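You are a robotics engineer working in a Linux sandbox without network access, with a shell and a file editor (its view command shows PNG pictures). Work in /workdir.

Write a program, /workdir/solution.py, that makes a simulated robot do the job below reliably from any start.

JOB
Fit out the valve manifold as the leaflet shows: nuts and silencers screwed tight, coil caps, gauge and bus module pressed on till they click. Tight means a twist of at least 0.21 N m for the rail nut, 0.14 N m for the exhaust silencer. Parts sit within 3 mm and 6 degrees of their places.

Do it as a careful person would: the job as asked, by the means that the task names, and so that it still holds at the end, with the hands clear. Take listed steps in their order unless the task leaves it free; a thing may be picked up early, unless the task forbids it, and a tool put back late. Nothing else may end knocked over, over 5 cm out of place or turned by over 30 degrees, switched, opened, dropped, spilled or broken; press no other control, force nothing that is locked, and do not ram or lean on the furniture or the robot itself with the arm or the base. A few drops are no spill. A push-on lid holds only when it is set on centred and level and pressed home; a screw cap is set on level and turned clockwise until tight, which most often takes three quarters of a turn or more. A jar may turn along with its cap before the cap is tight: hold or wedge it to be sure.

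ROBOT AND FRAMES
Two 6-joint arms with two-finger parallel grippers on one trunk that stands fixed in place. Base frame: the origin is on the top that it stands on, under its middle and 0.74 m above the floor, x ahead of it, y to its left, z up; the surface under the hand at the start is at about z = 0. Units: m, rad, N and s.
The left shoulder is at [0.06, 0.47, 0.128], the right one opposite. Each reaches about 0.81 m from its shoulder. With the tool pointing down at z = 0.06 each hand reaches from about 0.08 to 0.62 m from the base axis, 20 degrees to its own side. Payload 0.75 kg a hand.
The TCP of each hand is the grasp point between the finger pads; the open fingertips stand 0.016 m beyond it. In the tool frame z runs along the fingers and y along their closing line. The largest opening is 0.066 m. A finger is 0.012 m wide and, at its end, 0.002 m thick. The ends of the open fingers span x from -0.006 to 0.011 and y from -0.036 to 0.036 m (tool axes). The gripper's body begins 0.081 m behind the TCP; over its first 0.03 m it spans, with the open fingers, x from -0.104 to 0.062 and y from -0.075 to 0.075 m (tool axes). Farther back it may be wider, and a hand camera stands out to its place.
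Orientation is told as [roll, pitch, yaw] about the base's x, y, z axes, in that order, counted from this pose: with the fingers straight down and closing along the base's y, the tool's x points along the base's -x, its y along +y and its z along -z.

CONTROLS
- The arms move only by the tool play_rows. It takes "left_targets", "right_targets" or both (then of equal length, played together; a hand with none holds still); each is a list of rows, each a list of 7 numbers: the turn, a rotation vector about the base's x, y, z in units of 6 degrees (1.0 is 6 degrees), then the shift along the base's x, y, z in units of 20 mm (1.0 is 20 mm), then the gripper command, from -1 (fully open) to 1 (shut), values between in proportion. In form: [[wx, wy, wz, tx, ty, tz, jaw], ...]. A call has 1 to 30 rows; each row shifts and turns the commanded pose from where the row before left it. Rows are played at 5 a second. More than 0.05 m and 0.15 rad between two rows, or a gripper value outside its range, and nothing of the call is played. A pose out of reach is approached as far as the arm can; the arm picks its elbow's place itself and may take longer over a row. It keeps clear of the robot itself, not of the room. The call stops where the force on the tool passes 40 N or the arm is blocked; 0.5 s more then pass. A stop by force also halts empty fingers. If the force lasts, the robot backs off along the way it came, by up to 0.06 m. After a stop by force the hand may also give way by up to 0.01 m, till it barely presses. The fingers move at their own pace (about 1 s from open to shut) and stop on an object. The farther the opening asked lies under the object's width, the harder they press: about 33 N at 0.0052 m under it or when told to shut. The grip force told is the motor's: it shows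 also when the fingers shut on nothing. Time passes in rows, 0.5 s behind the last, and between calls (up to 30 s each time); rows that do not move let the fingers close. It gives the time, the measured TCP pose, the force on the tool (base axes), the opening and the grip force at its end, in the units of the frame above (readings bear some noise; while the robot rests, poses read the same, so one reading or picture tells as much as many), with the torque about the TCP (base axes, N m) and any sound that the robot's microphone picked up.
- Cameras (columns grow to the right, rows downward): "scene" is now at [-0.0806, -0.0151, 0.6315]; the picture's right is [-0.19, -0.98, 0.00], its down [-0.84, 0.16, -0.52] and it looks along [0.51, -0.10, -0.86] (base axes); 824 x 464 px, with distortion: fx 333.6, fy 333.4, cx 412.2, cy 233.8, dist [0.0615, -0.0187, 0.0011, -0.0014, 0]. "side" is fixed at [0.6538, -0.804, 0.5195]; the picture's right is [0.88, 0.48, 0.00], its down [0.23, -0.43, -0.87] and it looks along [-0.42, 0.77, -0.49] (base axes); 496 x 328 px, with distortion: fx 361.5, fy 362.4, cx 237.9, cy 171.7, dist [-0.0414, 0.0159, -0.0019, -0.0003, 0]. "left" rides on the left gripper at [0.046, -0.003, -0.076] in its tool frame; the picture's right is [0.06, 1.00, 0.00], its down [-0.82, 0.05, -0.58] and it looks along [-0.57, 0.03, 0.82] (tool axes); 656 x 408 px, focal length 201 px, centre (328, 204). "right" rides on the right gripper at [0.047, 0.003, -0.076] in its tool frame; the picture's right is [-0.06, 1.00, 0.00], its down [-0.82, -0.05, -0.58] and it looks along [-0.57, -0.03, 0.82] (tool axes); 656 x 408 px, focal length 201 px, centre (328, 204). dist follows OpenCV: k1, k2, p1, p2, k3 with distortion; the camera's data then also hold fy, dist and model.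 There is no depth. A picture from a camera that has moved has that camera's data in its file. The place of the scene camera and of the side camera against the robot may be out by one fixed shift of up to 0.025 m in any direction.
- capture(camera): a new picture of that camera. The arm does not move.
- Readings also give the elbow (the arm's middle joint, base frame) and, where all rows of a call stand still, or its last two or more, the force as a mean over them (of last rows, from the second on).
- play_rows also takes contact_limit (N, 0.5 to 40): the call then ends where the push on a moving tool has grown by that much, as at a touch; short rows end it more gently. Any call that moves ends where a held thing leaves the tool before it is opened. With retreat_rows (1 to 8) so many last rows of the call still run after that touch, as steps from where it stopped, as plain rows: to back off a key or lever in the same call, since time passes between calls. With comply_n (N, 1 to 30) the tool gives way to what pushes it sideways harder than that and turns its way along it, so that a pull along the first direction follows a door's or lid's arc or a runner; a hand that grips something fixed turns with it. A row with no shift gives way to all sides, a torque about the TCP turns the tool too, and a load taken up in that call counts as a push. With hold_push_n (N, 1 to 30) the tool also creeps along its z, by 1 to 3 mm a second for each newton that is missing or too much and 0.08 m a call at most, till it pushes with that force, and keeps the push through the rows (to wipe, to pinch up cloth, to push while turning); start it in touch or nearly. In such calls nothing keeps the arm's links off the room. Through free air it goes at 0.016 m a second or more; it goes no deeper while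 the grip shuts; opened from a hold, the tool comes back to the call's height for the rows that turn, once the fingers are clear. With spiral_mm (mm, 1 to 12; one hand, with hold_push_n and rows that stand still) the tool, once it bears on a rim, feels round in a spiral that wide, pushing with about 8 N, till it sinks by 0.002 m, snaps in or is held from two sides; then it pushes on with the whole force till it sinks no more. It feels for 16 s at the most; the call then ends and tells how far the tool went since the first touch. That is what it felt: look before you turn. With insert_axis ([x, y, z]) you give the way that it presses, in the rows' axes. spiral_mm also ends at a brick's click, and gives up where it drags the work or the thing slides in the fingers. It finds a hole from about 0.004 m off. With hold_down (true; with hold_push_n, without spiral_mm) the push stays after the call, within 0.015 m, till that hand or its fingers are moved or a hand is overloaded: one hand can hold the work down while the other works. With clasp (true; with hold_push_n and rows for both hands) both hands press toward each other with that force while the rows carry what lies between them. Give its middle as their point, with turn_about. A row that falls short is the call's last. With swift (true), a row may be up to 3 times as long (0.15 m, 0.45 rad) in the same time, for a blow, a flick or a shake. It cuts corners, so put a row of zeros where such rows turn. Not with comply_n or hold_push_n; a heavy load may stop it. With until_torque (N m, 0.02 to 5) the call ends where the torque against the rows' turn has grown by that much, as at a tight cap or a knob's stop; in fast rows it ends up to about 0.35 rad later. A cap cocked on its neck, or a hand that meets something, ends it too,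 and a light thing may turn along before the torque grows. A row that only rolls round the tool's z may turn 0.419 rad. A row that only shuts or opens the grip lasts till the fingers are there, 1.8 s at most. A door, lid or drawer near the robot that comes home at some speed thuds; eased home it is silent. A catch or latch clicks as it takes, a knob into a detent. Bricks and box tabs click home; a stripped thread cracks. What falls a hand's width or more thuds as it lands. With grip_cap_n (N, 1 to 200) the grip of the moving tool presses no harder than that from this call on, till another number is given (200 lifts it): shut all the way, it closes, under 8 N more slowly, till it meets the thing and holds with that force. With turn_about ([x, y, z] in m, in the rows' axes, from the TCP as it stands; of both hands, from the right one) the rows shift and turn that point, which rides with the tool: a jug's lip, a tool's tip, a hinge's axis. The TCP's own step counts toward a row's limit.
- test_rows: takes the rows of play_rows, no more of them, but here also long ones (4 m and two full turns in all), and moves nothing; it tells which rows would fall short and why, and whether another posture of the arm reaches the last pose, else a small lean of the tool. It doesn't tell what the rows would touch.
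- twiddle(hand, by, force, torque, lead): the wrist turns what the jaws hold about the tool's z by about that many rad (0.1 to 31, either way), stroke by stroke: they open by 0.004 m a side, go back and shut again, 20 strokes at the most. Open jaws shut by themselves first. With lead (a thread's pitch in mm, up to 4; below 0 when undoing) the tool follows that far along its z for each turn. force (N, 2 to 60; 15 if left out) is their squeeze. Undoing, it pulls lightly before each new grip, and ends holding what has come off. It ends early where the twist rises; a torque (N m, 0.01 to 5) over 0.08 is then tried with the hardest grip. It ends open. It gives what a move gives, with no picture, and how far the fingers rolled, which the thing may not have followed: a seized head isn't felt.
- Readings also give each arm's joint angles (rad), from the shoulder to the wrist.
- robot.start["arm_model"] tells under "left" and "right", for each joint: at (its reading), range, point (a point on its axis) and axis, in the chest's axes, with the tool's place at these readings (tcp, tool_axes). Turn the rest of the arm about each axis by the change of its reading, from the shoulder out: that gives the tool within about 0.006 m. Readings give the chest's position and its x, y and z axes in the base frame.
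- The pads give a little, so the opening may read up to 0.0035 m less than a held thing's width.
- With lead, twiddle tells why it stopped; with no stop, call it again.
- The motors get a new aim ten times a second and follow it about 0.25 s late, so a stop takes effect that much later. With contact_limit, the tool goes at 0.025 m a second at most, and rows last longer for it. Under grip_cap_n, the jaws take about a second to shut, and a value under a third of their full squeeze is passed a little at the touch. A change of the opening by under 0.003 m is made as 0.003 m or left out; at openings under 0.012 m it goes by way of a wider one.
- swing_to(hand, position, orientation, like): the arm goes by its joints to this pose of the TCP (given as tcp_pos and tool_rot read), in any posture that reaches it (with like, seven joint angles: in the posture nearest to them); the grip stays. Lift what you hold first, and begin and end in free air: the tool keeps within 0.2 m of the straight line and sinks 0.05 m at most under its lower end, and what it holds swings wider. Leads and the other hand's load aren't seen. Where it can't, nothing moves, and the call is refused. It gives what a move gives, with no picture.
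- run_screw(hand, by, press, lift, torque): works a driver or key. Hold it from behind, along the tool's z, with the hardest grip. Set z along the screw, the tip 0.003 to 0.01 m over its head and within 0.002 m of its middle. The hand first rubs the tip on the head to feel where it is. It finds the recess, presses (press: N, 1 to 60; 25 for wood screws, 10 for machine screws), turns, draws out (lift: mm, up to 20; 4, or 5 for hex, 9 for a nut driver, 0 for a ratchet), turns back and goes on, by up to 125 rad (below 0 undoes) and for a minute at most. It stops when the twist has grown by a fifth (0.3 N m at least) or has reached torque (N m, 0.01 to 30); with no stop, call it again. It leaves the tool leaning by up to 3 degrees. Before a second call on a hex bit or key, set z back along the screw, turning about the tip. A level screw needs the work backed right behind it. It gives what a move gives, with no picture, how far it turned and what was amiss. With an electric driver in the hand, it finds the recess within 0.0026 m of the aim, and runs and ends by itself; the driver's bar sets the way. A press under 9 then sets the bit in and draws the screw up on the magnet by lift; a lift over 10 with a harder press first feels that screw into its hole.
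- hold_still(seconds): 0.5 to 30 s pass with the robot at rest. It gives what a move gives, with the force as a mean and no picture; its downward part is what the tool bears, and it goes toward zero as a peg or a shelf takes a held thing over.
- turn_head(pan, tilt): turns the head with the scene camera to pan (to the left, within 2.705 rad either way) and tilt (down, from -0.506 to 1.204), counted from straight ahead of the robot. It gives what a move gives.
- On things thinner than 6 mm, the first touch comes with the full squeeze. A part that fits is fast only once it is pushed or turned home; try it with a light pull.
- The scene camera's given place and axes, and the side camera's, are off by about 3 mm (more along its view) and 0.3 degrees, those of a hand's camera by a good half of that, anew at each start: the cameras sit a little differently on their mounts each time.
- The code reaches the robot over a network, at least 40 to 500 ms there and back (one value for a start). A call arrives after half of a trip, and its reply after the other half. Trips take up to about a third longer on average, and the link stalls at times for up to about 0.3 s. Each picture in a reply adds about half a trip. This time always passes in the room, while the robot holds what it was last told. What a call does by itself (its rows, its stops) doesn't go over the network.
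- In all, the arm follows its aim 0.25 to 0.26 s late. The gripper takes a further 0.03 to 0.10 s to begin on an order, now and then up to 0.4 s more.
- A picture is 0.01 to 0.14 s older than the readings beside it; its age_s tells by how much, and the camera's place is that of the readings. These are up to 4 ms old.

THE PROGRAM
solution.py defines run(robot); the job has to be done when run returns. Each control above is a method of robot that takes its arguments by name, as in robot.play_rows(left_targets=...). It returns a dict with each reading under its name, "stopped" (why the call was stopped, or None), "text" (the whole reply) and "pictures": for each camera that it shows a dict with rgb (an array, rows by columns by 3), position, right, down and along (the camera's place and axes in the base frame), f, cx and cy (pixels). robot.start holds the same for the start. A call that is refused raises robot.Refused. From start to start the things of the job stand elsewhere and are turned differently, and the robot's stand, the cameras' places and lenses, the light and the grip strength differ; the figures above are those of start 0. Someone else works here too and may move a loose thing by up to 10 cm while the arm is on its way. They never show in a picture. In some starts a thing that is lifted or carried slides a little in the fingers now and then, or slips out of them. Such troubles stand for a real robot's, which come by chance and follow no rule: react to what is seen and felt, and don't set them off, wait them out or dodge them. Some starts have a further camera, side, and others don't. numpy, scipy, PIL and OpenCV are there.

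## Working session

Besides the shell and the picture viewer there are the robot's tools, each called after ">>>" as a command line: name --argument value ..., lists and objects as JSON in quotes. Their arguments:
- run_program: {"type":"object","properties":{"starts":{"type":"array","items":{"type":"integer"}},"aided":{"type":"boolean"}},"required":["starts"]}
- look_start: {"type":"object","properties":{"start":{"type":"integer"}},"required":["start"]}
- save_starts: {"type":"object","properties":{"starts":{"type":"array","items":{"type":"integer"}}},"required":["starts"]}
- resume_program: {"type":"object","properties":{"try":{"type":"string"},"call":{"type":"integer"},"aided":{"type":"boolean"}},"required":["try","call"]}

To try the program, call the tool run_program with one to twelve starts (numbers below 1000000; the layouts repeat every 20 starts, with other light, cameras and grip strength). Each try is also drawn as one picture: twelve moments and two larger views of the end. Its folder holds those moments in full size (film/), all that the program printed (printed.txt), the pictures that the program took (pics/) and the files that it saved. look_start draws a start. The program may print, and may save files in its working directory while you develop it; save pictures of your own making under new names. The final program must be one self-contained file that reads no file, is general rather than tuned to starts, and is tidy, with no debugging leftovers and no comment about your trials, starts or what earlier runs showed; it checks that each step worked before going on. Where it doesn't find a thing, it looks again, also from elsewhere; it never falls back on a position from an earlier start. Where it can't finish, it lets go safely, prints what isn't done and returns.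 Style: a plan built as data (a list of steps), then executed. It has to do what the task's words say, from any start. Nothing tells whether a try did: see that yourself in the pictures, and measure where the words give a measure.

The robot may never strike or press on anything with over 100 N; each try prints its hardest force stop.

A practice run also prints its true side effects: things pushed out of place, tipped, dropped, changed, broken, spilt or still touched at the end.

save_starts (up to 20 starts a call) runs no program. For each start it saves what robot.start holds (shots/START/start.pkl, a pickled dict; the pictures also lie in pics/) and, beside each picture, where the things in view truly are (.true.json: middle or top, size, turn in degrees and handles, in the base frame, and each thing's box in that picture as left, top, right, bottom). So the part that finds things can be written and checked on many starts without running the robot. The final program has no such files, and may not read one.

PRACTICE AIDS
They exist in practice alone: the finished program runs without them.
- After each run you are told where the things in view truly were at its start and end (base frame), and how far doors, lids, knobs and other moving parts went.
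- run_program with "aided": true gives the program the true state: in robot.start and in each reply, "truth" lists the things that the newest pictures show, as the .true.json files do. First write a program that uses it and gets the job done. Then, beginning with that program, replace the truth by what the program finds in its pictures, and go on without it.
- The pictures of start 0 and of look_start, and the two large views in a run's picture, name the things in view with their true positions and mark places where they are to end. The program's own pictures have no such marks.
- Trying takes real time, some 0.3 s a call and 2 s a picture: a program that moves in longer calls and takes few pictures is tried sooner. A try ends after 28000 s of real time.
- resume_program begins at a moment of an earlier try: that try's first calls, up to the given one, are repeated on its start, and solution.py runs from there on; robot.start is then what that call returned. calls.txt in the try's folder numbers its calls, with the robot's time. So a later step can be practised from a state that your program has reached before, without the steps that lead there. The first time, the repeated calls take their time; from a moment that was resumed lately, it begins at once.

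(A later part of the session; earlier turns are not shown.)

```bash
cd /workdir && cat src/h_grasp.py
```

```text
# -------------------------------------------------------------------------------------- grasps

@dataclass
class Grasp:
    """How an arm takes a part to a seat; hold is the part's pose in the tool frame."""
    arm: Arm
    width: float
    hold: np.ndarray
    pick: np.ndarray
    pick_opening: float
    seat: Seat
    drop_opening: float
    cost: float


def hand_gap(tool, opening, placed, floor=0.0):
    """How near the gripper comes to the table or to any of the placed shapes."""
    points = apply(tool, HAND_POINTS + HAND_SIDES * opening)
    table = (points[:, 2] - HAND_MARGINS).min() - floor
    return table if table < -2 * MM else min(gap_to(points, placed, HAND_MARGINS), table)


def slant_of(tools):
    return np.arccos(np.clip(-tools[..., 2, 2], -1, 1))


def awkwardness(arm, tools):
    """A cost for each of an array of tool poses; infinite where the arm can't work so."""
    strain, slant = arm.strain(tools), slant_of(tools)
    usable = (strain < 1) & (slant < 62 * DEG) & (np.abs(tools[..., 2, 1]) < 0.5)
    roll = backward(arm.shoulder, tools)[..., 5]
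    cost = strain ** 2 + slant + slant ** 2 + 8 * np.abs(tools[..., 2, 1]) + 0.02 * roll ** 2
    return np.where(usable, cost, np.inf)


class Planner:
    """Works out how to take one part to a seat, if need be by way of other places."""

    PITCHES = (*range(-180, 180, 15), -142, -128, -52, -38, -8, 8, 38, 52, 128, 142)
    # Beside a wall the fingers come in canted; a narrow part lines up with them as they shut.
    CANTS = np.array([0, -9, 9, -18, 18]) * DEG
    # By how many mm each finger may stand off the part, the room that it then needs, and the cost.
    PICK_SPARES = ((9, 2.0, 0), (6, 1.5, 0.4), (3.5, 1, 1.2), (2.5, -1, 6))
    DROP_SPARES = ((5, 2.0, 0), (3.5, 1, 0.2), (2.5, 0, 1))
    # A part that a more slanted hand pushes into a fit tends to swing round in the fingers.
    SAFE_SLANT = 22 * DEG
    EASY, HOPELESS = 4, 50

    def __init__(self, bench, part):
        self.bench, self.part, self.kind = bench, part, part.kind
        self.placed, self.known = bench.obstacles(but=part), {}
        self.turns = self.kind.twins(np.eye(4))
        holds = []
        for (place, axis, width, dislike), flip, pitch, depth in itertools.product(
                self.kind.grips, (0, 180), self.PITCHES, (8, 12)):
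            R = rot_z((flip + 90 * (axis != "y")) * DEG) @ DOWNWARD @ rot_y(pitch * DEG)
            canted = [pose(R @ rot_x(cant), np.array(place) * MM)
                      @ shift(z=-(depth + abs(cant) * (width / 2 + 4)) * MM)
                      for cant in self.CANTS * (width < 30)]
            holds.append((canted, width * MM, dislike + depth / 4 - 2))
        self.tools, self.widths, self.dislikes = map(np.array, zip(*holds))

    def room_to_open(self, tool, arm, width, spares, floor=0.0):
        """The widest opening for which the fingers have room, and a cost for having little."""
        key = (tool.round(4) + 0.0).tobytes(), arm, spares
            self.known[key] = None, np.inf
            shut = hand_gap(tool, width, self.placed, floor)
            for spare, least, cost in spares:
                opening = min(width + 2 * spare * MM, WIDEST)
                if shut > least * MM and hand_gap(tool, opening, self.placed, floor) > least * MM:
                    if arm.can_work_at(tool):
                        self.known[key] = opening, cost
                    break

    def roomiest(self, tools, costs, limit, *needs):
        """The cost, index and opening of the cheapest of some tool poses, counting their room."""
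        best = np.inf, None, None
        for k in np.argsort(costs):
            if costs[k] >= min(limit, best[0]):
                break
            opening, extra = self.room_to_open(tools[k], *needs)
            if costs[k] + extra < best[0]:
                best = costs[k] + extra, k, opening
        return best

    def grasp(self, start, seats, limit=HOPELESS):
        """The easiest way to take the part from a pose to one of some seats, or None."""
        tools, turns, dislikes, seats = self.tools, self.turns, self.dislikes, self.twins(seats)
        if all(seat.dial for seat in seats):
            eyes = tools[:, 0] @ self.bench.arms[0].mount
            dislikes = dislikes + 4 * (eyes[:, 2, 3] < self.kind.shape.high[2] + 0.03)
            tools, turns = np.concatenate(turns[:len(turns) // 2, None, None] @ tools), turns[:1]
        widths, dislikes = np.resize(self.widths, len(tools)), np.resize(dislikes, len(tools))
        picks = (start @ turns @ tools[:, :, None]).reshape(len(tools), -1, 4, 4)
        drops = np.array([self.bench.goal(seat) for seat in seats]) @ tools[:, :1]
        risk = np.maximum(slant_of(drops) - self.SAFE_SLANT, 0) * [seat.entry > 0 for seat in seats]
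        best, floor = None, min(apply(start, self.kind.shape.corners)[:, 2].min(), 0)
        for arm in self.bench.arms:
            travel = 0.1 * norm(picks[..., :3, :] - arm.tool[:3], axis=(-2, -1))
            pick_costs = awkwardness(arm, picks) + travel + dislikes[:, None]
            for tool in self.part.missed_from:
                pick_costs += norm((picks - tool)[..., :3, :] * [1, 1, 1, 8], axis=(-2, -1)) < 0.3
            drop_costs = 1.5 * awkwardness(arm, drops) + 12 * risk
            bounds = pick_costs.min(1) + drop_costs.min(1)
            for hold in np.argsort(bounds):
                if bounds[hold] >= limit:
                    break
                width = widths[hold]
                cost, pick, pick_opening = self.roomiest(
                    picks[hold], pick_costs[hold], limit, arm, width, self.PICK_SPARES, floor)
                extra, drop, drop_opening = self.roomiest(
                    drops[hold], drop_costs[hold], limit - cost, arm, width, self.DROP_SPARES)
                if cost + extra < limit:
                    limit = cost + extra
                    held = inverse(tools[hold, 0])
                    best = Grasp(arm, width, held, picks[hold, pick], pick_opening, seats[drop],
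                                 drop_opening, limit)
        return best

    def twins(self, seats):
        return [replace(seat, place=seat.place @ turn)
                for seat in seats for turn in (self.turns[:1] if seat.dial else self.turns)]

    @cached_property
    def free_spots(self):
        """Some clear places on the table: between the arms, and in easy reach of each."""
        level = self.bench.manifold[2, 3]
        grid = np.mgrid[0.1:0.5:0.02, -0.44:0.45:0.02, level:level + 1].reshape(3, -1).T
        probes = grid + UP * 4 * MM
        room = np.min([shape.distance(apply(inverse(T), probes)) for shape, T in self.placed], 0)
        cramped = 3 * np.maximum(0.055 - room + min(self.kind.shape.radius, 0.05), 0)
        ranges = np.array([norm((grid - arm.shoulder)[:, :2], axis=1) for arm in self.bench.arms])
        spots = []
        for cost in (ranges.max(0), *(np.abs(ranges - 0.38) + 0.2 * np.abs(grid[:, 1]))):
            cost = np.where(room > 0.04, cost + cramped, np.inf)
            for _ in range(2):
                if np.isfinite(cost.min()):
                    spots.append(grid[cost.argmin()])
                    cost[norm(grid - spots[-1], axis=1) < 0.07] = np.inf
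        return [inverse(self.bench.manifold) @ shift(*spot) for spot in spots]

    def on_table(self, rests, angles):
        """Seats on the table in which the part has room."""
        seats = [Seat("the table", self.kind, spot @ pose(rot_z(angle * DEG)) @ rest)
                 for spot in self.free_spots for rest in rests for angle in angles]
        return [seat for seat in seats
                if clearance(self.kind.shape, self.bench.goal(seat), self.placed) > 0.01]

    @cached_property
    def stands(self):
        """Seats in which the part can be set down upright; one with a stem needs a hole."""
        if not self.kind.stem:
            return self.on_table(self.kind.rests[:1], range(0, 360 // self.kind.folds, 30))
        holes = [np.r_[at, RACK_TOP] * MM for at in RACK_HOLES]
        others = [part.middle for part in self.bench.lying() if part is not self.part]
        return [Seat("the rack", self.kind, shift(*hole - UP * self.kind.stem), self.kind.stem)
                for hole in holes
                if all(norm((p - apply(self.bench.manifold, hole))[:2]) > 0.04 for p in others)]

    @cached_property
    def beds(self):
        """Seats in which the part can be laid down in other ways."""
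        return self.on_table(self.kind.rests[1:], range(0, 360, 45))

    def by_way_of(self, stops, seats, limit=HOPELESS):
        """The first grasp of the easiest way to some seats that leads over one of some stops."""
        best = None
        for stop in stops if seats else ():
            first = self.grasp(self.part.pose, [stop], limit)
            second = first and self.grasp(self.bench.goal(stop), seats, limit - first.cost)
            if second:
                limit = first.cost + second.cost
                best = replace(first, cost=limit)
        return best

    def first_move(self, seat):
        """The grasp with which to begin taking the part to a seat, or None.

        If a dial can't easily be turned right on the way, it is turned once it stands in its seat.
        """
        direct = self.grasp(self.part.pose, [seat])
        easy = self.EASY / 2 if seat.dial else self.EASY
        if direct and (direct.cost < easy or self.bench.sits(seat, self.part.pose)):
            return direct
        if seat.dial:
            return self.first_move(replace(seat, name=f"{seat.name} at all", dial=False))
        limit = direct.cost - 1 - 3 * self.part.moves if direct else self.HOPELESS
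        return self.by_way_of(self.stands, [seat], limit) or direct or self.by_way_of_bed(seat)

    def by_way_of_bed(self, seat):
        """A grasp to lay the part down so that it is easier to take to a seat, or None."""
        beds, start = self.beds, self.part.pose
        more_upright = [bed for bed in beds if lean(bed.place) < lean(start) - 30 * DEG]
        return (self.by_way_of(beds, [seat] + self.stands[::2])
                or more_upright and self.grasp(start, more_upright)
                or self.by_way_of(beds[::3], beds[::7]))

    def spare_seat(self, arm):
        """A seat in which an arm can leave the part as it now holds it, and the opening there."""
        for seats in map(self.twins, (self.stands, self.beds)):
            tools = np.array([self.bench.goal(seat) @ inverse(arm.hold) for seat in seats])
            costs = awkwardness(arm, tools) if seats else []
            for k in np.argsort(costs)[:np.isfinite(costs).sum()]:
                width = arm.opening + 2 * MM
                opening, _ = self.room_to_open(tools[k], arm, width, self.DROP_SPARES)
                if opening:
                    return seats[k], opening
        raise Trouble(f"there is nowhere to leave the {self.kind.name}")
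```

```bash
cd /workdir && cat src/i_handling.py
```

```text
# ------------------------------------------------------------------------------------ handling

class Handler:
    """Moves the arms about the bench: to look, to pick parts up and to bring them somewhere."""

    HEADROOM, BERTH = 0.108, 0.012
    # Calibration views of the manifold: (mm along it, distance, roll, tilt out, tilt aside).
    VIEWS = ((80, 0.24, -55, 5, 0), (70, 0.19, -140, 10, 0), (90, 0.19, -40, 0, 20),
             (50, 0.19, 40, 25, 0), (80, 0.19, 125, 10, -15))

    def __init__(self, robot):
        self.robot = robot
        self.arms = [Arm(robot, name) for name in SHOULDERS]
        self.bench = None

    def get_bearings(self):
        """Finds the manifold, calibrates both arms against it and surveys the table."""
        for arm in self.arms:
            arm.follow(arm.route(arm.tool, self.parking(arm), 0.2))
        data = capture(self.robot, "scene")
        manifold = find_manifold(Picture(data))
        if manifold is None:
            raise Trouble("the manifold is not in sight")
        self.bench = bench = Bench(self.arms, manifold, find_leaflet(Picture(data), manifold))
        for arm in self.arms:
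            arm.elbow_room = 0.17 + manifold[1, 3] * np.sign(arm.shoulder[1])
            self.tour(arm, self.VIEWS)
        picture = bench.overview(capture(self.robot, "scene"))
        bench.leaflet = inverse(bench.manifold) @ find_leaflet(picture, bench.manifold)
        bench.survey(picture)

    def tour(self, arm, views):
        """Pictures of the manifold from several sides; each improves the arm's calibration."""
        side, pictures = np.sign(arm.shoulder[1]), []
        for along, distance, roll, *tilt in views:
            target = apply(self.bench.manifold, [-side * along * MM, 0, DECK * MM])
            T = arm.viewpoint(target, distance, side * roll * DEG, np.array(tilt) * DEG)
            self.travel(arm, arm.eased(raised(T, max(0.125 - T[2, 3], 0))))
            arm.set_jaw(WIDEST)
            pictures.append(self.bench.look(arm))
        self.park(arm)
        return pictures

    @staticmethod
    def parking(arm):
        return pose(DOWNWARD, arm.shoulder * [1, 0.95, 0] + [0.3, 0, 0.25])

    def park(self, arm):
        if norm(arm.tool[:3, 3] - self.parking(arm)[:3, 3]) > 0.05:
            self.travel(arm, self.parking(arm))

    def make_room(self, arm):
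        for other in self.arms:
            if other is not arm and not other.load:
                self.park(other)

    def stand_clear(self):
        for arm in self.arms if self.bench else ():
            self.park(arm)

    def in_the_way_of(self, arm):
        """What an arm has to keep clear of; the other arm makes room unless it holds something."""
        placed = self.bench.obstacles()
        for other in self.arms:
            if other is not arm and other.load:
                placed += other.body() + [(HAND_ROOM, other.tool),
                                          (other.load.kind.shape, other.tool @ other.hold)]
        return placed

    def travel(self, arm, goal):
        """Takes a hand, with its load, over everything on the table to a pose."""
        if norm(goal - self.parking(arm)) > 0:
            self.make_room(arm)
        start, placed = arm.tool, self.in_the_way_of(arm)
        load = apply(arm.hold, arm.load.kind.shape.points) if arm.load else HAND_POINTS[:6]
        height = self.HEADROOM + max(-(load @ T[2, :3]).min() for T in (start, goal))

        def gap(T):
            return min(hand_gap(T, arm.jaw, placed), gap_to(apply(T, load), placed))

        ends = [(T[:3, 3], min(gap(T) - 2 * MM, self.BERTH)) for T in (start, goal)]

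        def lack(path):
            """How much room is lacking along a path; less is needed near a cramped end."""
            return max(min(self.BERTH, *(room + norm(T[:3, 3] - end) / 12 for end, room in ends))
                       - gap(T) for T in path)

        ways = [arm.route(start, goal, height + extra, inset)
                for extra in (0, 0.08) for inset in (0, 0.12)]
        if norm(twist_between(start, goal) / np.repeat([1.0, 0.05], 3)) < 1:
            ways.insert(0, arm.sweep(start, goal))
        clear = (way for way in ways if lack(way) < 0 and arm.passes(way))
        way = next(clear, None) or min(ways, key=lambda way: lack(way) - 0.01 * arm.passes(way))
        way is ways[0] or log('  detour', [w is way for w in ways].index(True), np.array([lack(w) for w in ways]) / MM)  # DEV
        if not arm.follow(way):
            arm.relax()
            raise Trouble(f"the {arm.name} arm was stopped on its way")

    def view(self, target, distance=0.17):
        """A picture of a point from the free hand that gets there more easily, or None."""
        def effort(option):
            arm, T, tilt = option
            return arm.strain(T) + abs(tilt) / 30 + 0.1 * norm(T - arm.tool)

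        options = [(arm, arm.viewpoint(target, distance, roll * DEG, (tilt * DEG, 0)), tilt)
                   for arm in self.arms if not arm.load for roll in range(-120, 121, 60)
                   for tilt in range(-30, 61, 15)]
        for arm, T, _ in sorted(options, key=effort):
            if (arm.strain(T) < 1 and hand_gap(T, WIDEST, self.in_the_way_of(arm)) > 0.025
                    and arm.can_work_at(T)):
                self.travel(arm, T)
                arm.set_jaw(WIDEST)
                return self.bench.look(arm)
        return None

    def survey_near(self, target, distance=0.17):
        picture = self.view(target, distance)
        if picture:
            self.bench.survey(picture, within=1.5 * distance)

    def survey_all(self, camera):
        self.stand_clear()
        self.bench.survey(self.bench.overview(capture(self.robot, camera)))

    def survey_deck(self):
        """Looks whether the rail has come to lie along the manifold."""
        pictures = [picture for arm in self.arms for picture in self.tour(arm, self.VIEWS[::4])]
        T = find_rail_on(self.bench.manifold, pictures, self.bench.placed())
        if T is not None:
            self.bench.parts.append(Part(RAIL, T, self.bench.CLOSE))
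            log('  found on deck', T[:3, 3] / MM, 'lean %.0f' % (lean(T) / DEG), truth_near(RAIL.name, T[:3, 3]))  # DEV

    def surveys(self, kind):
        """Surveys one place after another, the likeliest first, and pauses after each."""
        bench = self.bench
        last = bench.manifold[:3, 3]
        if kind is RAIL and kind in bench.upset:
            yield self.survey_deck()
        for part in [part for part in bench.ruled_out if part.kind is kind][-1:]:
            last = part.middle * [1, 1, 0]
            yield self.survey_near(last, 0.23)
        for camera in sorted({"scene", "side"} & set(self.robot.start["pictures"])):
            yield self.survey_all(camera)
        for part in bench.loose():
            if part.kind.colour in lookalikes(kind.colour) and part.seen_from > bench.CLOSE:
                yield self.survey_near(part.middle)
        grid = np.mgrid[-0.48:0.49:0.16, -0.18:0.19:0.18, 0:1].reshape(3, -1).T
        for target in sorted(apply(bench.manifold, grid), key=lambda point: norm(point - last)):
            yield self.survey_near(target, 0.23)

    def search(self, kind):
        """Looks about till all parts of a kind are known; those that turn up are seen from near."""
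        bench, known = self.bench, list(self.bench.parts)
        for _ in self.surveys(kind) if bench.missing(kind) else ():
            for part in bench.loose(kind):
                if part not in known and part.seen_from > bench.CLOSE:
                    self.survey_near(part.middle)
            if not bench.missing(kind):
                return

    def choose(self, seat):
        """The loose part that is best taken to a seat, and the first grasp of it."""
        bench = self.bench
        self.search(seat.kind)

        def effort(planner):
            grasp, middle = planner.grasp(planner.part.pose, [seat]), planner.part.middle
            on_deck = gap_to(middle[None], bench.placed()[:1]) < 0.03 and middle[2] > DECK * MM
            return not on_deck, grasp.cost if grasp else np.inf

        planners = [Planner(bench, part) for part in bench.loose(seat.kind)]
        for planner in sorted(planners, key=effort):
            grasp = planner.first_move(seat)
            if grasp:
                log('  choose', grasp.arm.name, 'cost %.1f' % grasp.cost, grasp.seat.name, planner.part.pose[:3, 3] / MM, 'slant %.0f' % (180 - lean(grasp.pick) / DEG))  # DEV
                return planner.part, grasp
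        for part in bench.loose(seat.kind):
            bench.forget(part)
        raise Trouble(f"no {seat.kind.name} was found that can be gripped")

    def approach(self, part, grasp):
        """Brings a hand over a part and has a close look; gives the grasp as it then has to be."""
        bench, name = self.bench, part.kind.name
        for looks in range(5):
            arm = grasp.arm
            over = arm.hover(grasp.pick)
            miss = twist_between(arm.tool, over)
            if looks and norm(miss[3:]) < 0.015 and norm(miss[:3]) < 0.3:
                return grasp
            self.travel(arm, over)
            arm.set_jaw(max(grasp.pick_opening, 0.05))
            part.seen_from, before = 1.0, part.middle
            bench.survey(bench.look(arm), within=0.22)
            if part in bench.parts and part.seen_from > bench.CLOSE:
                self.survey_near(part.middle)
            if part not in bench.parts:
                raise Trouble(f"the {name} is not where it was")
            if looks > 1 and norm(part.middle - before) < 0.01:
                return replace(grasp, pick=shift(*part.middle - before) @ grasp.pick)
            grasp = Planner(bench, part).grasp(part.pose, [grasp.seat])
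            if grasp is None:
                raise Trouble(f"the {name} can't be gripped as planned")
        raise Trouble(f"the {name} can't be made out")

    def pick(self, part, grasp):
        """Picks a part up; gives the grasp that was used."""
        grasp = self.approach(part, grasp)
        arm, over = grasp.arm, grasp.arm.tool
        arm.set_jaw(grasp.pick_opening)
        arm.settle(raised(grasp.pick, min(0.026, over[2, 3] - grasp.pick[2, 3])), 1.5 * MM)
        if not arm.settle(grasp.pick, 0.9 * MM):
            arm.settle(grasp.pick, 1.6 * MM, tries=2)
        log('  pick miss', twist_between(grasp.pick, arm.tool)[3:] / MM, 'cost %.1f' % grasp.cost)  # DEV
        miss = apply(inverse(arm.tool), part.middle) - apply(grasp.hold, part.kind.shape.middle)
        if norm((arm.tool - grasp.pick)[:3, 3]) < 4 * MM:
            arm.set_jaw(0)
            if abs(arm.opening + 1.5 * MM - grasp.width) < 5 * MM:
                arm.load, arm.hold = part, shift(*miss * [1, 0, 1]) @ grasp.hold
                return grasp
            arm.set_jaw(grasp.pick_opening)
        arm.move(over)
        part.missed_from += (grasp.pick,)
        self.bench.upset.add(part.kind)
        if part.kind is RAIL:
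            self.bench.forget(part)
        raise Trouble(f"the fingers missed the {part.kind.name}")

    def level_rail(self, arm):
        """Lifts the rail's lower end, since the rail jams on a stud if it goes up aslant."""
        low, high = sorted(apply(arm.tool @ arm.hold, RAIL_ENDS), key=lambda end: end[2])
        if high[2] - low[2] > 8 * MM:
            turn = rot_between(unit(low - high), unit((low - high) * [1, 1, 0]))
            arm.move(nudge(np.r_[rotvec(turn), 0, 0, 0], high) @ arm.tool, 4 * MM)

    def sight_rail(self, arm):
        """Has the other hand look at an end of the rail, which the holding hand sees badly."""
        T = arm.tool @ arm.hold
        end = max(RAIL_ENDS, key=lambda end: norm(apply(T, end) - arm.shoulder))
        picture = self.view(apply(T, 1.2 * end)) or self.view(apply(T, 1.5 * end))
        if picture:
            score, seen = lengthwise(picture, T, self.bench.placed() + arm.body(), 24)
            log('  sight %.2f' % score, off(seen, T), truth_near(RAIL.name, T[:3, 3]), seen[:3, 3] / MM)  # DEV
            keep(picture, self.bench, arm)  # DEV
            if score > 0.6:
                arm.hold = inverse(arm.tool) @ seen
        self.make_room(arm)

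    def lower(self, arm, seat):
        """Brings the load over a seat and lowers it till it rests on something."""
        bench, shape = self.bench, seat.kind.shape
        foot = shape.corners[shape.corners[:, 2] < MM]

        def at(height):
            return raised(bench.goal(seat), height) @ inverse(arm.hold)

        def look():
            picture = bench.look(arm)
            if seat.dial:
                log('  needle', off(by_needle(picture, arm.tool @ arm.hold), arm.tool @ arm.hold))  # DEV
                arm.hold = inverse(arm.tool) @ by_needle(picture, arm.tool @ arm.hold)
            blocked = hand_gap(at(0), arm.opening, bench.obstacles()) < -3 * MM
            if blocked or arm.strain(at(seat.entry)) > 1.5:
                raise Trouble(f"the {seat.kind.name} has shifted too far in the fingers")

        def miss():
            return apply(arm.tool @ arm.hold, foot) - apply(bench.goal(seat), foot)

        if seat.kind is RAIL:
            self.level_rail(arm)
        self.travel(arm, arm.eased(at(seat.entry + 18 * MM)))
        for height in (12, 7):
            look()
            self.travel(arm, at(seat.entry + height * MM))
        look()
        if seat.kind is RAIL and seat.entry:
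            self.sight_rail(arm)
        for height in np.geomspace(4, 1.2, 6 if seat.entry else 1):
            arm.move(at(seat.entry + height * MM))
            if norm(miss()[:, :2], axis=1).max() < 0.4 * MM + shape.radius / 400:
                break
        log('  hover', off(arm.tool @ arm.hold, bench.goal(seat)), 'slant %.0f' % (180 - lean(arm.tool) / DEG))  # DEV
        count = 2 + int((seat.entry - seat.rest) / (3 * MM))
        for height in np.linspace(seat.entry - MM, seat.rest - 2 * MM, count):
            moved = arm.move(at(height), free=False)
            log('   down', off(arm.tool @ arm.hold, bench.goal(seat)), 'to %.1f' % (height / MM))  # DEV
            if not moved or miss()[:, 2].mean() > height + 3 * MM:
                break

    def is_in(self, arm, seat):
        """Looks whether the load has gone into a seat."""
        self.bench.look(arm, touching=True)
        log('  lowered', seat.kind.name, self.bench.sits(seat, arm.tool @ arm.hold), off(arm.tool @ arm.hold, self.bench.goal(seat)), truth_near(seat.kind.name, arm.tool[:3, 3]))  # DEV
        return self.bench.sits(seat, arm.tool @ arm.hold)

    def insert(self, arm, seat):
        """Puts the load into a seat, feeling round for the way in if it catches on the rim."""
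        clicks = arm.clicks
        for width in (0, 3, 4, 0, 6, 8):
            self.lower(arm, seat)
            if not seat.entry or arm.clicks > clicks or self.is_in(arm, seat):
                return
            if width:
                arm.play([arm.row()] * 2, hold_push_n=6, spiral_mm=width, insert_axis=[0, 0, -1])
                if arm.clicks > clicks or self.is_in(arm, seat):
                    return
            arm.relax()
        raise Trouble(f"the {seat.kind.name} does not go into {seat.name}")

    def withdraw(self, arm, opening):
        """Opens the fingers and lifts them clear."""
        arm.load = None
        arm.relax()
        arm.set_jaw(opening)
        near = raised(arm.tool, 0.02)
        arm.follow(straight(arm.tool, near, 0.01) + straight(near, arm.eased(raised(near, 0.025))))

    def let_go(self, arm, opening):
        """Leaves the load where it is and looks how it has come to rest."""
        part, part.pose = arm.load, arm.tool @ arm.hold
        part.moves += 1
        self.withdraw(arm, opening)
        picture = self.bench.look(arm)
        if not self.bench.locate(picture, part):
            self.bench.upset.add(part.kind)
            self.bench.check(picture, part)

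    def recover(self):
        """Frees both hands after some trouble."""
        for arm in self.arms:
            if arm.dropped:
                arm.dropped.pose = arm.tool @ arm.hold
                self.bench.forget(arm.dropped)
                self.bench.upset.add(arm.dropped.kind)
                arm.dropped = None
                arm.relax()
                arm.move(arm.eased(raised(arm.tool, 0.04)))
            elif arm.load:
                seat, opening = Planner(self.bench, arm.load).spare_seat(arm)
                self.insert(arm, seat)
                self.let_go(arm, opening)
```

```bash
cd /workdir && cat src/e_arm.py
```

```text
# ---------------------------------------------------------------------------------------- arms

SHOULDERS = {"left": np.array([0.06, 0.47, 0.128]), "right": np.array([0.06, -0.47, 0.128])}
UPPER_ARM, FOREARM, HAND, BEND = 0.30585, 0.30002, 0.1997, 0.19596
WIDEST, FINGERTIP = 0.066, 0.0165


class Trouble(Exception):
    """Something didn't work out; the text says what."""


def forward(shoulder, q):
    """The tool's pose at the joint angles q."""
    swivel = rot_z(q[0])
    upper, fore = q[1] + BEND, q[1] + q[2]
    wrist = [UPPER_ARM * np.sin(upper) + FOREARM * np.sin(fore), 0,
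             UPPER_ARM * np.cos(upper) + FOREARM * np.cos(fore)]
    R = swivel @ rot_y(fore) @ rot_z(q[3]) @ rot_y(q[4]) @ rot_z(q[5])
    return pose(R, shoulder + swivel @ wrist + HAND * R[:, 2])


def backward(shoulder, T):
    """The joint angles for a tool pose or an array of them; too far a pose gets a straight arm."""
    wrist = T[..., :3, 3] - HAND * T[..., :3, 2] - shoulder
    x, y, z = np.moveaxis(wrist, -1, 0)
    cosine = (x * x + y * y + z * z - UPPER_ARM ** 2 - FOREARM ** 2) / (2 * UPPER_ARM * FOREARM)
    elbow, swivel = np.arccos(np.clip(cosine, -1, 1)), np.arctan2(y, x)
    upper = (np.arctan2(np.hypot(x, y), z)
             - np.arctan2(FOREARM * np.sin(elbow), UPPER_ARM + FOREARM * np.cos(elbow)))
    c1, s1, c2, s2 = (f(a)[..., None] for a in (swivel, upper + elbow) for f in (np.cos, np.sin))
    out, aside = c1 * T[..., 0, :3] + s1 * T[..., 1, :3], c1 * T[..., 1, :3] - s1 * T[..., 0, :3]
    under, ahead = c2 * out - s2 * T[..., 2, :3], s2 * out + c2 * T[..., 2, :3]
    return np.stack([swivel, upper - BEND, elbow + BEND, np.arctan2(aside[..., 2], under[..., 2]),
                     np.arccos(np.clip(ahead[..., 2], -1, 1)),
                     np.arctan2(ahead[..., 1], -ahead[..., 0])], -1)


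def straight(A, B, step=0.03):
    """Poses from A to B in a line, a row apart."""
    twist = twist_between(A, B)
    count = int(max(norm(twist[3:]) / step, norm(twist[:3]) / 0.12)) + 1
    return [blend(A, B, (k + 1) / count) for k in range(count)]


def capture(robot, camera):
    return robot.capture(camera=camera)["pictures"][camera]


def raised(T, height):
    return shift(z=height) @ T


def near_trunk(tool):
    """Whether the gripper comes close to the trunk or to the upright through a shoulder."""
    points = apply(tool, HAND_POINTS)
    return (TRUNK.distance(points).min() < 0.03
            or any(norm((points - at)[:, :2], axis=1).min() < 0.135 for at in SHOULDERS.values()))


class Arm:
    """One arm. Its methods take and give true tool poses, not those that the motors report.

    errors holds what makes the two differ: the joints' offsets, the tilt and shift of the
    mounting, the links' bending, and the tilt and shift of the hand's camera.
    """

    ERROR_SPREADS = np.repeat([0.02, 0.06, 0.025, 0.04, 0.005, 0.002, 0.008, 0.003, 0.0015],
                              [3, 1, 1, 1, 3, 3, 4, 3, 3])
    STIFFNESS = np.array([43, 265, 227, 10.4, 37, 10.4])
    FRICTION = np.array([2.7, 7.5, 5.1, 3.3, 4.5, 3.8]) * 1e-3

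    def __init__(self, robot, name):
        self.robot, self.name, self.shoulder = robot, name, SHOULDERS[name]
        self.key = f"{name}_targets"
        self.errors = np.zeros(len(self.ERROR_SPREADS))
        self.clicks, self.bloom = 0, BLOOM
        self.read(robot.start)
        self.nominal_mount = inverse(self.reading) @ camera_pose(robot.start["pictures"][name])
        self.drag = np.zeros(6)
        self.aim = self.aim_for(self.joints)
        self.jaw = WIDEST
        self.load, self.hold, self.dropped = None, None, None
        self.elbow_room = 0.09

    def read(self, reply):
        roll, pitch, yaw = reply[f"{self.name}_tool_rot"]
        self.reading = pose(rot_z(yaw) @ rot_y(pitch) @ rot_x(roll) @ DOWNWARD,
                            reply[f"{self.name}_tcp_pos"])
        self.joints = backward(self.shoulder, self.reading)
        self.opening = reply[f"{self.name}_opening"]
        self.force = np.array(reply[f"{self.name}_contact_force"])  # DEV
        self.twist = reply[f"{self.name}_ft_torque"][2]
        heard = str(reply.get("heard"))
        self.clicks += heard.count("snap") + heard.count("click") - heard.count("pop")
        self.reply = reply

    @staticmethod
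    def offsets(q, errors):
        upper, fore, hand = np.sin([q[1] + BEND, q[1] + q[2], q[1] + q[2] + q[4]])
        return errors[:6] + [0, errors[12] * upper + errors[13] * fore, errors[14] * fore,
                             0, errors[15] * hand, 0]

    def tool_at(self, q, errors):
        return (nudge(errors[6:12], self.shoulder)
                @ forward(self.shoulder, q + self.offsets(q, errors)))

    def mount_at(self, errors):
        return self.nominal_mount @ nudge(errors[16:], np.zeros(3))

    @property
    def tool(self):
        return self.tool_at(self.joints, self.errors)

    @property
    def mount(self):
        return self.mount_at(self.errors)

    def body(self):
        """The arm's shapes with their poses."""
        q = self.joints + self.errors[:6]
        upper = pose(rot_z(q[0]) @ rot_y(q[1]), self.shoulder)
        fore = upper @ pose(rot_y(q[2]), UPPER_ARM * rot_y(BEND)[:, 2])
        return list(zip(LINKS, (upper, fore, self.tool))) + fingers(self.tool, self.opening)

    def joints_for(self, T):
        q = backward(self.shoulder, inverse(nudge(self.errors[6:12], self.shoulder)) @ T)
        return q - self.offsets(q - self.errors[:6], self.errors)

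    def aim_for(self, q, push=0.0):
        """Where to aim so that the joints get to q against weight and friction, and push down.

        drag tells for each joint which way it is turning; push is in newtons.
        """
        upper, fore, hand = np.sin([q[1] + BEND, q[1] + q[2], q[1] + q[2] + q[4]])
        weight = 1e-3 * np.array([0, 27.7 * upper + 28.2 * fore + 4.7 * hand - 7,
                                  26.5 * fore + 3 * hand - 15.7,
                                  -12 * np.sin(q[3]) * np.sin(q[4]), 5.3 * hand, 0])
        lead = self.drag * (self.FRICTION + 0.36 * np.abs(weight)) - 0.64 * weight
        if push:
            steps = 1e-4 * np.eye(7, 6)
            *heights, here = (forward(self.shoulder, q + step)[2, 3] for step in steps)
            lead += push * (here - np.array(heights)) / 1e-4 / self.STIFFNESS
        return forward(self.shoulder, q + lead)

    def row(self, twist=np.zeros(6)):
        return [*(twist / np.repeat([6 * DEG, 0.02], 3)).tolist(), float(1 - 2 * self.jaw / WIDEST)]

    def rows_to(self, aim):
        twist, self.aim = twist_between(self.aim, aim), aim
        count = int(max(norm(twist[:3]) / 0.148, norm(twist[3:]) / 0.049)) + 1
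        return [self.row(twist / count)] * count

    def outcome(self, reply):
        """Takes in the reply to a move; tells whether the move ran to its end."""
        self.read(reply)
        trace(self)  # DEV
        short = "out of reach" in reply["text"]
        if short or "is now the measured one" in reply["text"]:
            self.aim = self.reading
        if self.load and ("left the tool" in reply["text"] or self.opening < 6 * MM):
            self.load, self.dropped = None, self.load
            raise Trouble(f"the {self.dropped.kind.name} slipped out of the fingers")
        return not (short or reply["stopped"])

    def play(self, rows, **options):
        batches = [rows[k:k + 30] for k in range(0, len(rows), 30)]
        try:
            return all(self.outcome(self.robot.play_rows(**{self.key: batch}, **options))
                       for batch in batches)
        except self.robot.Refused as refusal:
            self.aim = self.aim_for(self.joints)
            raise Trouble(f"a move was refused: {refusal}") from refusal

    def swing(self, aim):
        """Sets the aim outright, which also rids it of any drift; it has to be close by."""
        R = aim[:3, :3] @ DOWNWARD
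        angles = np.arctan2([R[2, 1], -R[2, 0], R[1, 0]], [R[2, 2], norm(R[:2, 0]), R[0, 0]])
        try:
            reply = self.robot.swing_to(hand=self.name, position=aim[:3, 3].tolist(),
                                        orientation=angles.tolist(),
                                        like=list(self.reply[f"{self.name}_joint angles"]))
        except self.robot.Refused:
            return self.play(self.rows_to(aim) + [self.row()] * 3)
        self.aim = aim
        return self.outcome(reply)

    def follow(self, path, free=True, push=0.0):
        """Moves along a path of poses, which ends either in free air or against something."""
        aims, course = [], self.joints
        for q in map(self.joints_for, path):
            self.drag, course = np.clip(0.3 * self.drag + (q - course) / 2e-3, -1, 1), q
            aims.append(self.aim_for(q, push))
        rows = [row for aim in aims[:len(aims) - free] for row in self.rows_to(aim)]
        return self.play(rows) and self.swing(aims[-1]) if free else self.play(rows + [self.row()])

    def move(self, T, step=0.03, **options):
        return self.follow(straight(self.tool, T, step), **options)

    def settle(self, T, within, tries=3):
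        """Moves to a pose till the tool is that near to it; tells whether it got there."""
        for left in range(tries, -1, -1):
            miss = twist_between(self.tool, T)
            if max(norm(miss[3:5]), abs(miss[5]) / 2, norm(miss[:3]) * 0.04) < within:
                return True
            if not left or not self.move(T, 0.01):
                return False

    def strain(self, T):
        """How awkward a tool pose, or each of an array, is for the arm; over 1 is out of bounds."""
        swivel, shoulder, elbow, fore, wrist, roll = np.moveaxis(backward(self.shoulder, T), -1, 0)
        outward = -np.sin(swivel) * np.sign(self.shoulder[1])
        radius = norm(T[..., :2, 3] - HAND * T[..., :2, 2] - self.shoulder[:2], axis=-1)
        nearness = [(1.15 - elbow) / 0.3, (0.25 - radius) / 0.06, (wrist - 1.95) / 0.17,
                    (0.6 - wrist) / 0.3, (np.abs(roll) - 2.6) / 0.22,
                    1 + (-0.3 * np.sin(shoulder) * outward - self.elbow_room) / 0.04,
                    (np.abs(swivel) - 1.9) / 0.4, (np.abs(fore) - 1.5) / 0.4]
        return np.maximum(np.max(nearness, axis=0), 0)

    def eased(self, T, pivot=0.0):
        """The pose, leant about a point on its axis as far as it takes to reach it well."""
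        axis, centre = unit(np.cross(UP, T[:3, 3] - self.shoulder)), apply(T, UP * pivot)
        angles = np.arange(-50, 51, 2) * DEG
        poses = np.array([nudge(np.r_[axis * a, 0, 0, 0], centre) @ T for a in angles])
        return poses[np.argmin(np.maximum(self.strain(poses), 0.9) + 0.3 * np.abs(angles))]

    def viewpoint(self, target, distance, roll, tilt=(0, 0)):
        """A tool pose from which the camera sees a target clear of the fingers."""
        swivel = np.arctan2(*(target - self.shoulder)[1::-1])
        R = rot_z(swivel) @ rot([tilt[1], -tilt[0], 0]) @ DOWNWARD @ rot_z(roll)
        return pose(R, target - R @ (distance * rot_y(-14 * DEG)[:, 2] + self.mount[:3, 3]))

    def sweep(self, A, B, inset=0.0):
        """Poses from A to B with every joint turning evenly, drawn in by inset, and not dipping."""
        a, b = backward(self.shoulder, A), backward(self.shoulder, B)
        path = [A]
        for share in np.linspace(0, 1, 161):
            T = forward(self.shoulder, a + share * (b - a))
            T[:2, 3] -= inset * np.sin(np.pi * share) * unit(T[:2, 3] - self.shoulder[:2])
            T[2, 3] = max(T[2, 3], min(A[2, 3], B[2, 3]))
            twist = twist_between(path[-1], T)
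            if norm(twist[:3]) > 0.115 or norm(twist[3:]) > 0.036:
                path.append(T)
        return path[1:] + [B]

    def route(self, start, goal, height, inset=0.0):
        """A path that rises to a height, crosses over and comes down."""
        over = [T if T[2, 3] >= height else self.eased(shift(z=height - T[2, 3]) @ T)
                for T in (start, goal)]
        return straight(start, over[0]) + self.sweep(*over, inset) + straight(over[1], goal)

    def hover(self, T):
        """The pose from which the tool comes down to T."""
        return self.eased(raised(T, max(0.04, 0.075 - T[2, 3])))

    def passes(self, path):
        """Whether the arm can follow a path without meeting the robot; if in doubt, it asks."""
        path = path[::-(1 + len(path) // 28)][::-1]
        if not any(map(near_trunk, path)):
            return True
        aims = [self.aim] + [self.aim_for(self.joints_for(T)) for T in path]
        rows = [self.row(twist_between(A, B)) for A, B in zip(aims, aims[1:])]
        try:
            return "would meet" not in self.robot.test_rows(**{self.key: rows})["text"]
        except self.robot.Refused:
            return False

    def can_work_at(self, T):
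        """Whether the tool can come down to a pose, with some play, without meeting the robot."""
        if not near_trunk(T):
            return True
        play = [shift(-3 * MM, y * MM, -2 * MM) @ T for y in (-3, 3)]
        return self.passes(self.route(self.tool, self.hover(T), 0.2)[::-6][::-1] + play)

    def roll(self, angle, step=0.4, **options):
        """Rolls the tool about its own axis."""
        count, twist = int(abs(angle) / step) + 1, np.r_[self.aim[:3, 2] * angle, 0, 0, 0]
        self.aim = nudge(twist, self.aim[:3, 3]) @ self.aim
        self.drag[5] = np.sign(angle)
        return self.play([self.row(twist / count)] * count, **options)

    def relax(self):
        """Takes all push off the tool where it is."""
        self.drag[:] = 0
        self.swing(self.aim_for(self.joints))

    def set_jaw(self, opening):
        if abs(min(opening, WIDEST) - self.jaw) > MM:
            self.jaw = min(opening, WIDEST)
            self.play([self.row()])

    def picture(self, placed):
        data, own = capture(self.robot, self.name), fingers(inverse(self.mount), self.opening)
        return Picture(data, self.tool @ self.mount, own, placed, self.bloom)


class Calibration:
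    """Fits the arms' errors and the manifold's place to the views that the hands had of it."""

    PLACE_FREEDOM = np.diag([0, 0, 0.3 * DEG, 0.012, 0.012, 0.002])[:, 2:]
    SCATTER = np.diag([0.05 * DEG] * 3 + [0.2 * MM] * 3) ** 2

    def __init__(self, arms, rough):
        self.arms, self.rough, self.manifold = arms, rough, rough
        self.size = len(Arm.ERROR_SPREADS)
        self.state = np.zeros(2 * self.size + self.PLACE_FREEDOM.shape[1])
        self.covariance = np.eye(len(self.state))
        self.views = []

    def slots(self, arm):
        first = self.arms.index(arm) * self.size
        return np.r_[first:first + self.size, 2 * self.size:len(self.state)]

    def place(self, values):
        return nudge(self.PLACE_FREEDOM @ values, self.rough[:3, 3]) @ self.rough

    def expected(self, arm, q, values):
        """The pose against the manifold of a frame that rides with the camera, near the TCP."""
        errors = values[:self.size] * Arm.ERROR_SPREADS
        return (inverse(self.place(values[self.size:])) @ arm.tool_at(q, errors)
                @ arm.mount_at(errors) @ inverse(arm.nominal_mount))

    def linearised(self, arm, q):
        values = self.state[self.slots(arm)]
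        T = self.expected(arm, q, values)
        slopes = [twist_between(T, self.expected(arm, q, values + step)) / 1e-3
                  for step in np.eye(len(values)) * 1e-3]
        return values, T, np.array(slopes).T

    def freedom(self, arm):
        """The twists about the TCP by which the arm's camera is now in doubt."""
        slopes = np.kron(np.eye(2), self.manifold[:3, :3]) @ self.linearised(arm, arm.joints)[2]
        covariance = self.covariance[np.ix_(self.slots(arm), self.slots(arm))]
        return np.linalg.cholesky(4 * slopes @ covariance @ slopes.T + 12 * self.SCATTER)

    def add(self, arm, camera, doubt):
        """Takes in that the arm's camera was seen to be at a pose, with a covariance."""
        turn = np.kron(np.eye(2), self.manifold[:3, :3])
        seen = inverse(self.manifold) @ camera @ inverse(arm.nominal_mount)
        weight = np.linalg.inv(2 * turn.T @ doubt @ turn + self.SCATTER)
        self.views.append([arm, arm.joints, seen, weight, self.linearised(arm, arm.joints)])
        for _ in range(3):
            self.refit()
        self.manifold = self.place(self.state[2 * self.size:])
        for each in self.arms:
            each.errors = self.state[self.slots(each)][:self.size] * Arm.ERROR_SPREADS

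    def refit(self):
        information, gradient = np.eye(len(self.state)), -self.state
        for view in self.views:
            arm, q, seen, weight, (values, _, _) = view
            slots = self.slots(arm)
            if norm(self.state[slots] - values) > 0.5:
                view[-1] = self.linearised(arm, q)
            values, expected, slopes = view[-1]
            miss = twist_between(expected, seen) - slopes @ (self.state[slots] - values)
            if view is not self.views[-1]:
                weight = weight / (1 + miss @ weight @ miss / 25)
            information[np.ix_(slots, slots)] += slopes.T @ weight @ slopes
            gradient[slots] += slopes.T @ weight @ miss
        self.covariance = np.linalg.inv(information)
        self.state = self.state + self.covariance @ gradient
```

```bash
cd /workdir && tail -135 runs/040_start307/calls.txt | cut -c1-170 | head -70
```

```text
390 341.8 s swing_to
391 341.9 s capture
392 342.9 s swing_to
393 343.0 s capture
394 344.0 s swing_to
395 344.1 s capture
396 345.0 s swing_to
397 345.8 s swing_to
398 346.6 s swing_to
399 347.4 s swing_to
400 348.4 s play_rows
401 349.4 s play_rows
402 350.4 s play_rows
403 351.4 s play_rows
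404 351.4 s capture
405 352.4 s swing_to
406 353.3 s play_rows
407 354.5 s play_rows
408 355.4 s swing_to
409 355.5 s capture
410 356.1 s test_rows
411 356.2 s test_rows
412 356.3 s test_rows
413 356.4 s test_rows
414 356.5 s test_rows
415 356.6 s test_rows
416 356.7 s test_rows
417 356.8 s test_rows
418 357.8 s test_rows
419 357.9 s test_rows
420 361.7 s play_rows
421 362.5 s swing_to
422 363.3 s play_rows
423 363.4 s capture
424 364.7 s test_rows
425 364.8 s test_rows
426 364.9 s test_rows
427 365.0 s test_rows
428 365.1 s test_rows
429 365.2 s test_rows
430 365.3 s test_rows
431 365.4 s test_rows
432 366.4 s test_rows
433 366.5 s test_rows
434 367.3 s swing_to
435 367.4 s capture
436 368.9 s test_rows
437 369.0 s test_rows
438 369.1 s test_rows
439 369.2 s test_rows
440 369.3 s test_rows
441 369.4 s test_rows
442 369.5 s test_rows
443 370.6 s test_rows
444 370.7 s test_rows
445 371.5 s swing_to
446 371.6 s capture
447 373.0 s test_rows
448 373.1 s test_rows
449 373.2 s test_rows
450 373.2 s test_rows
451 373.4 s test_rows
452 373.4 s test_rows
453 373.5 s test_rows
454 373.6 s test_rows
455 374.7 s test_rows
456 374.8 s test_rows
457 375.6 s swing_to
458 375.7 s capture
459 377.1 s test_rows
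```

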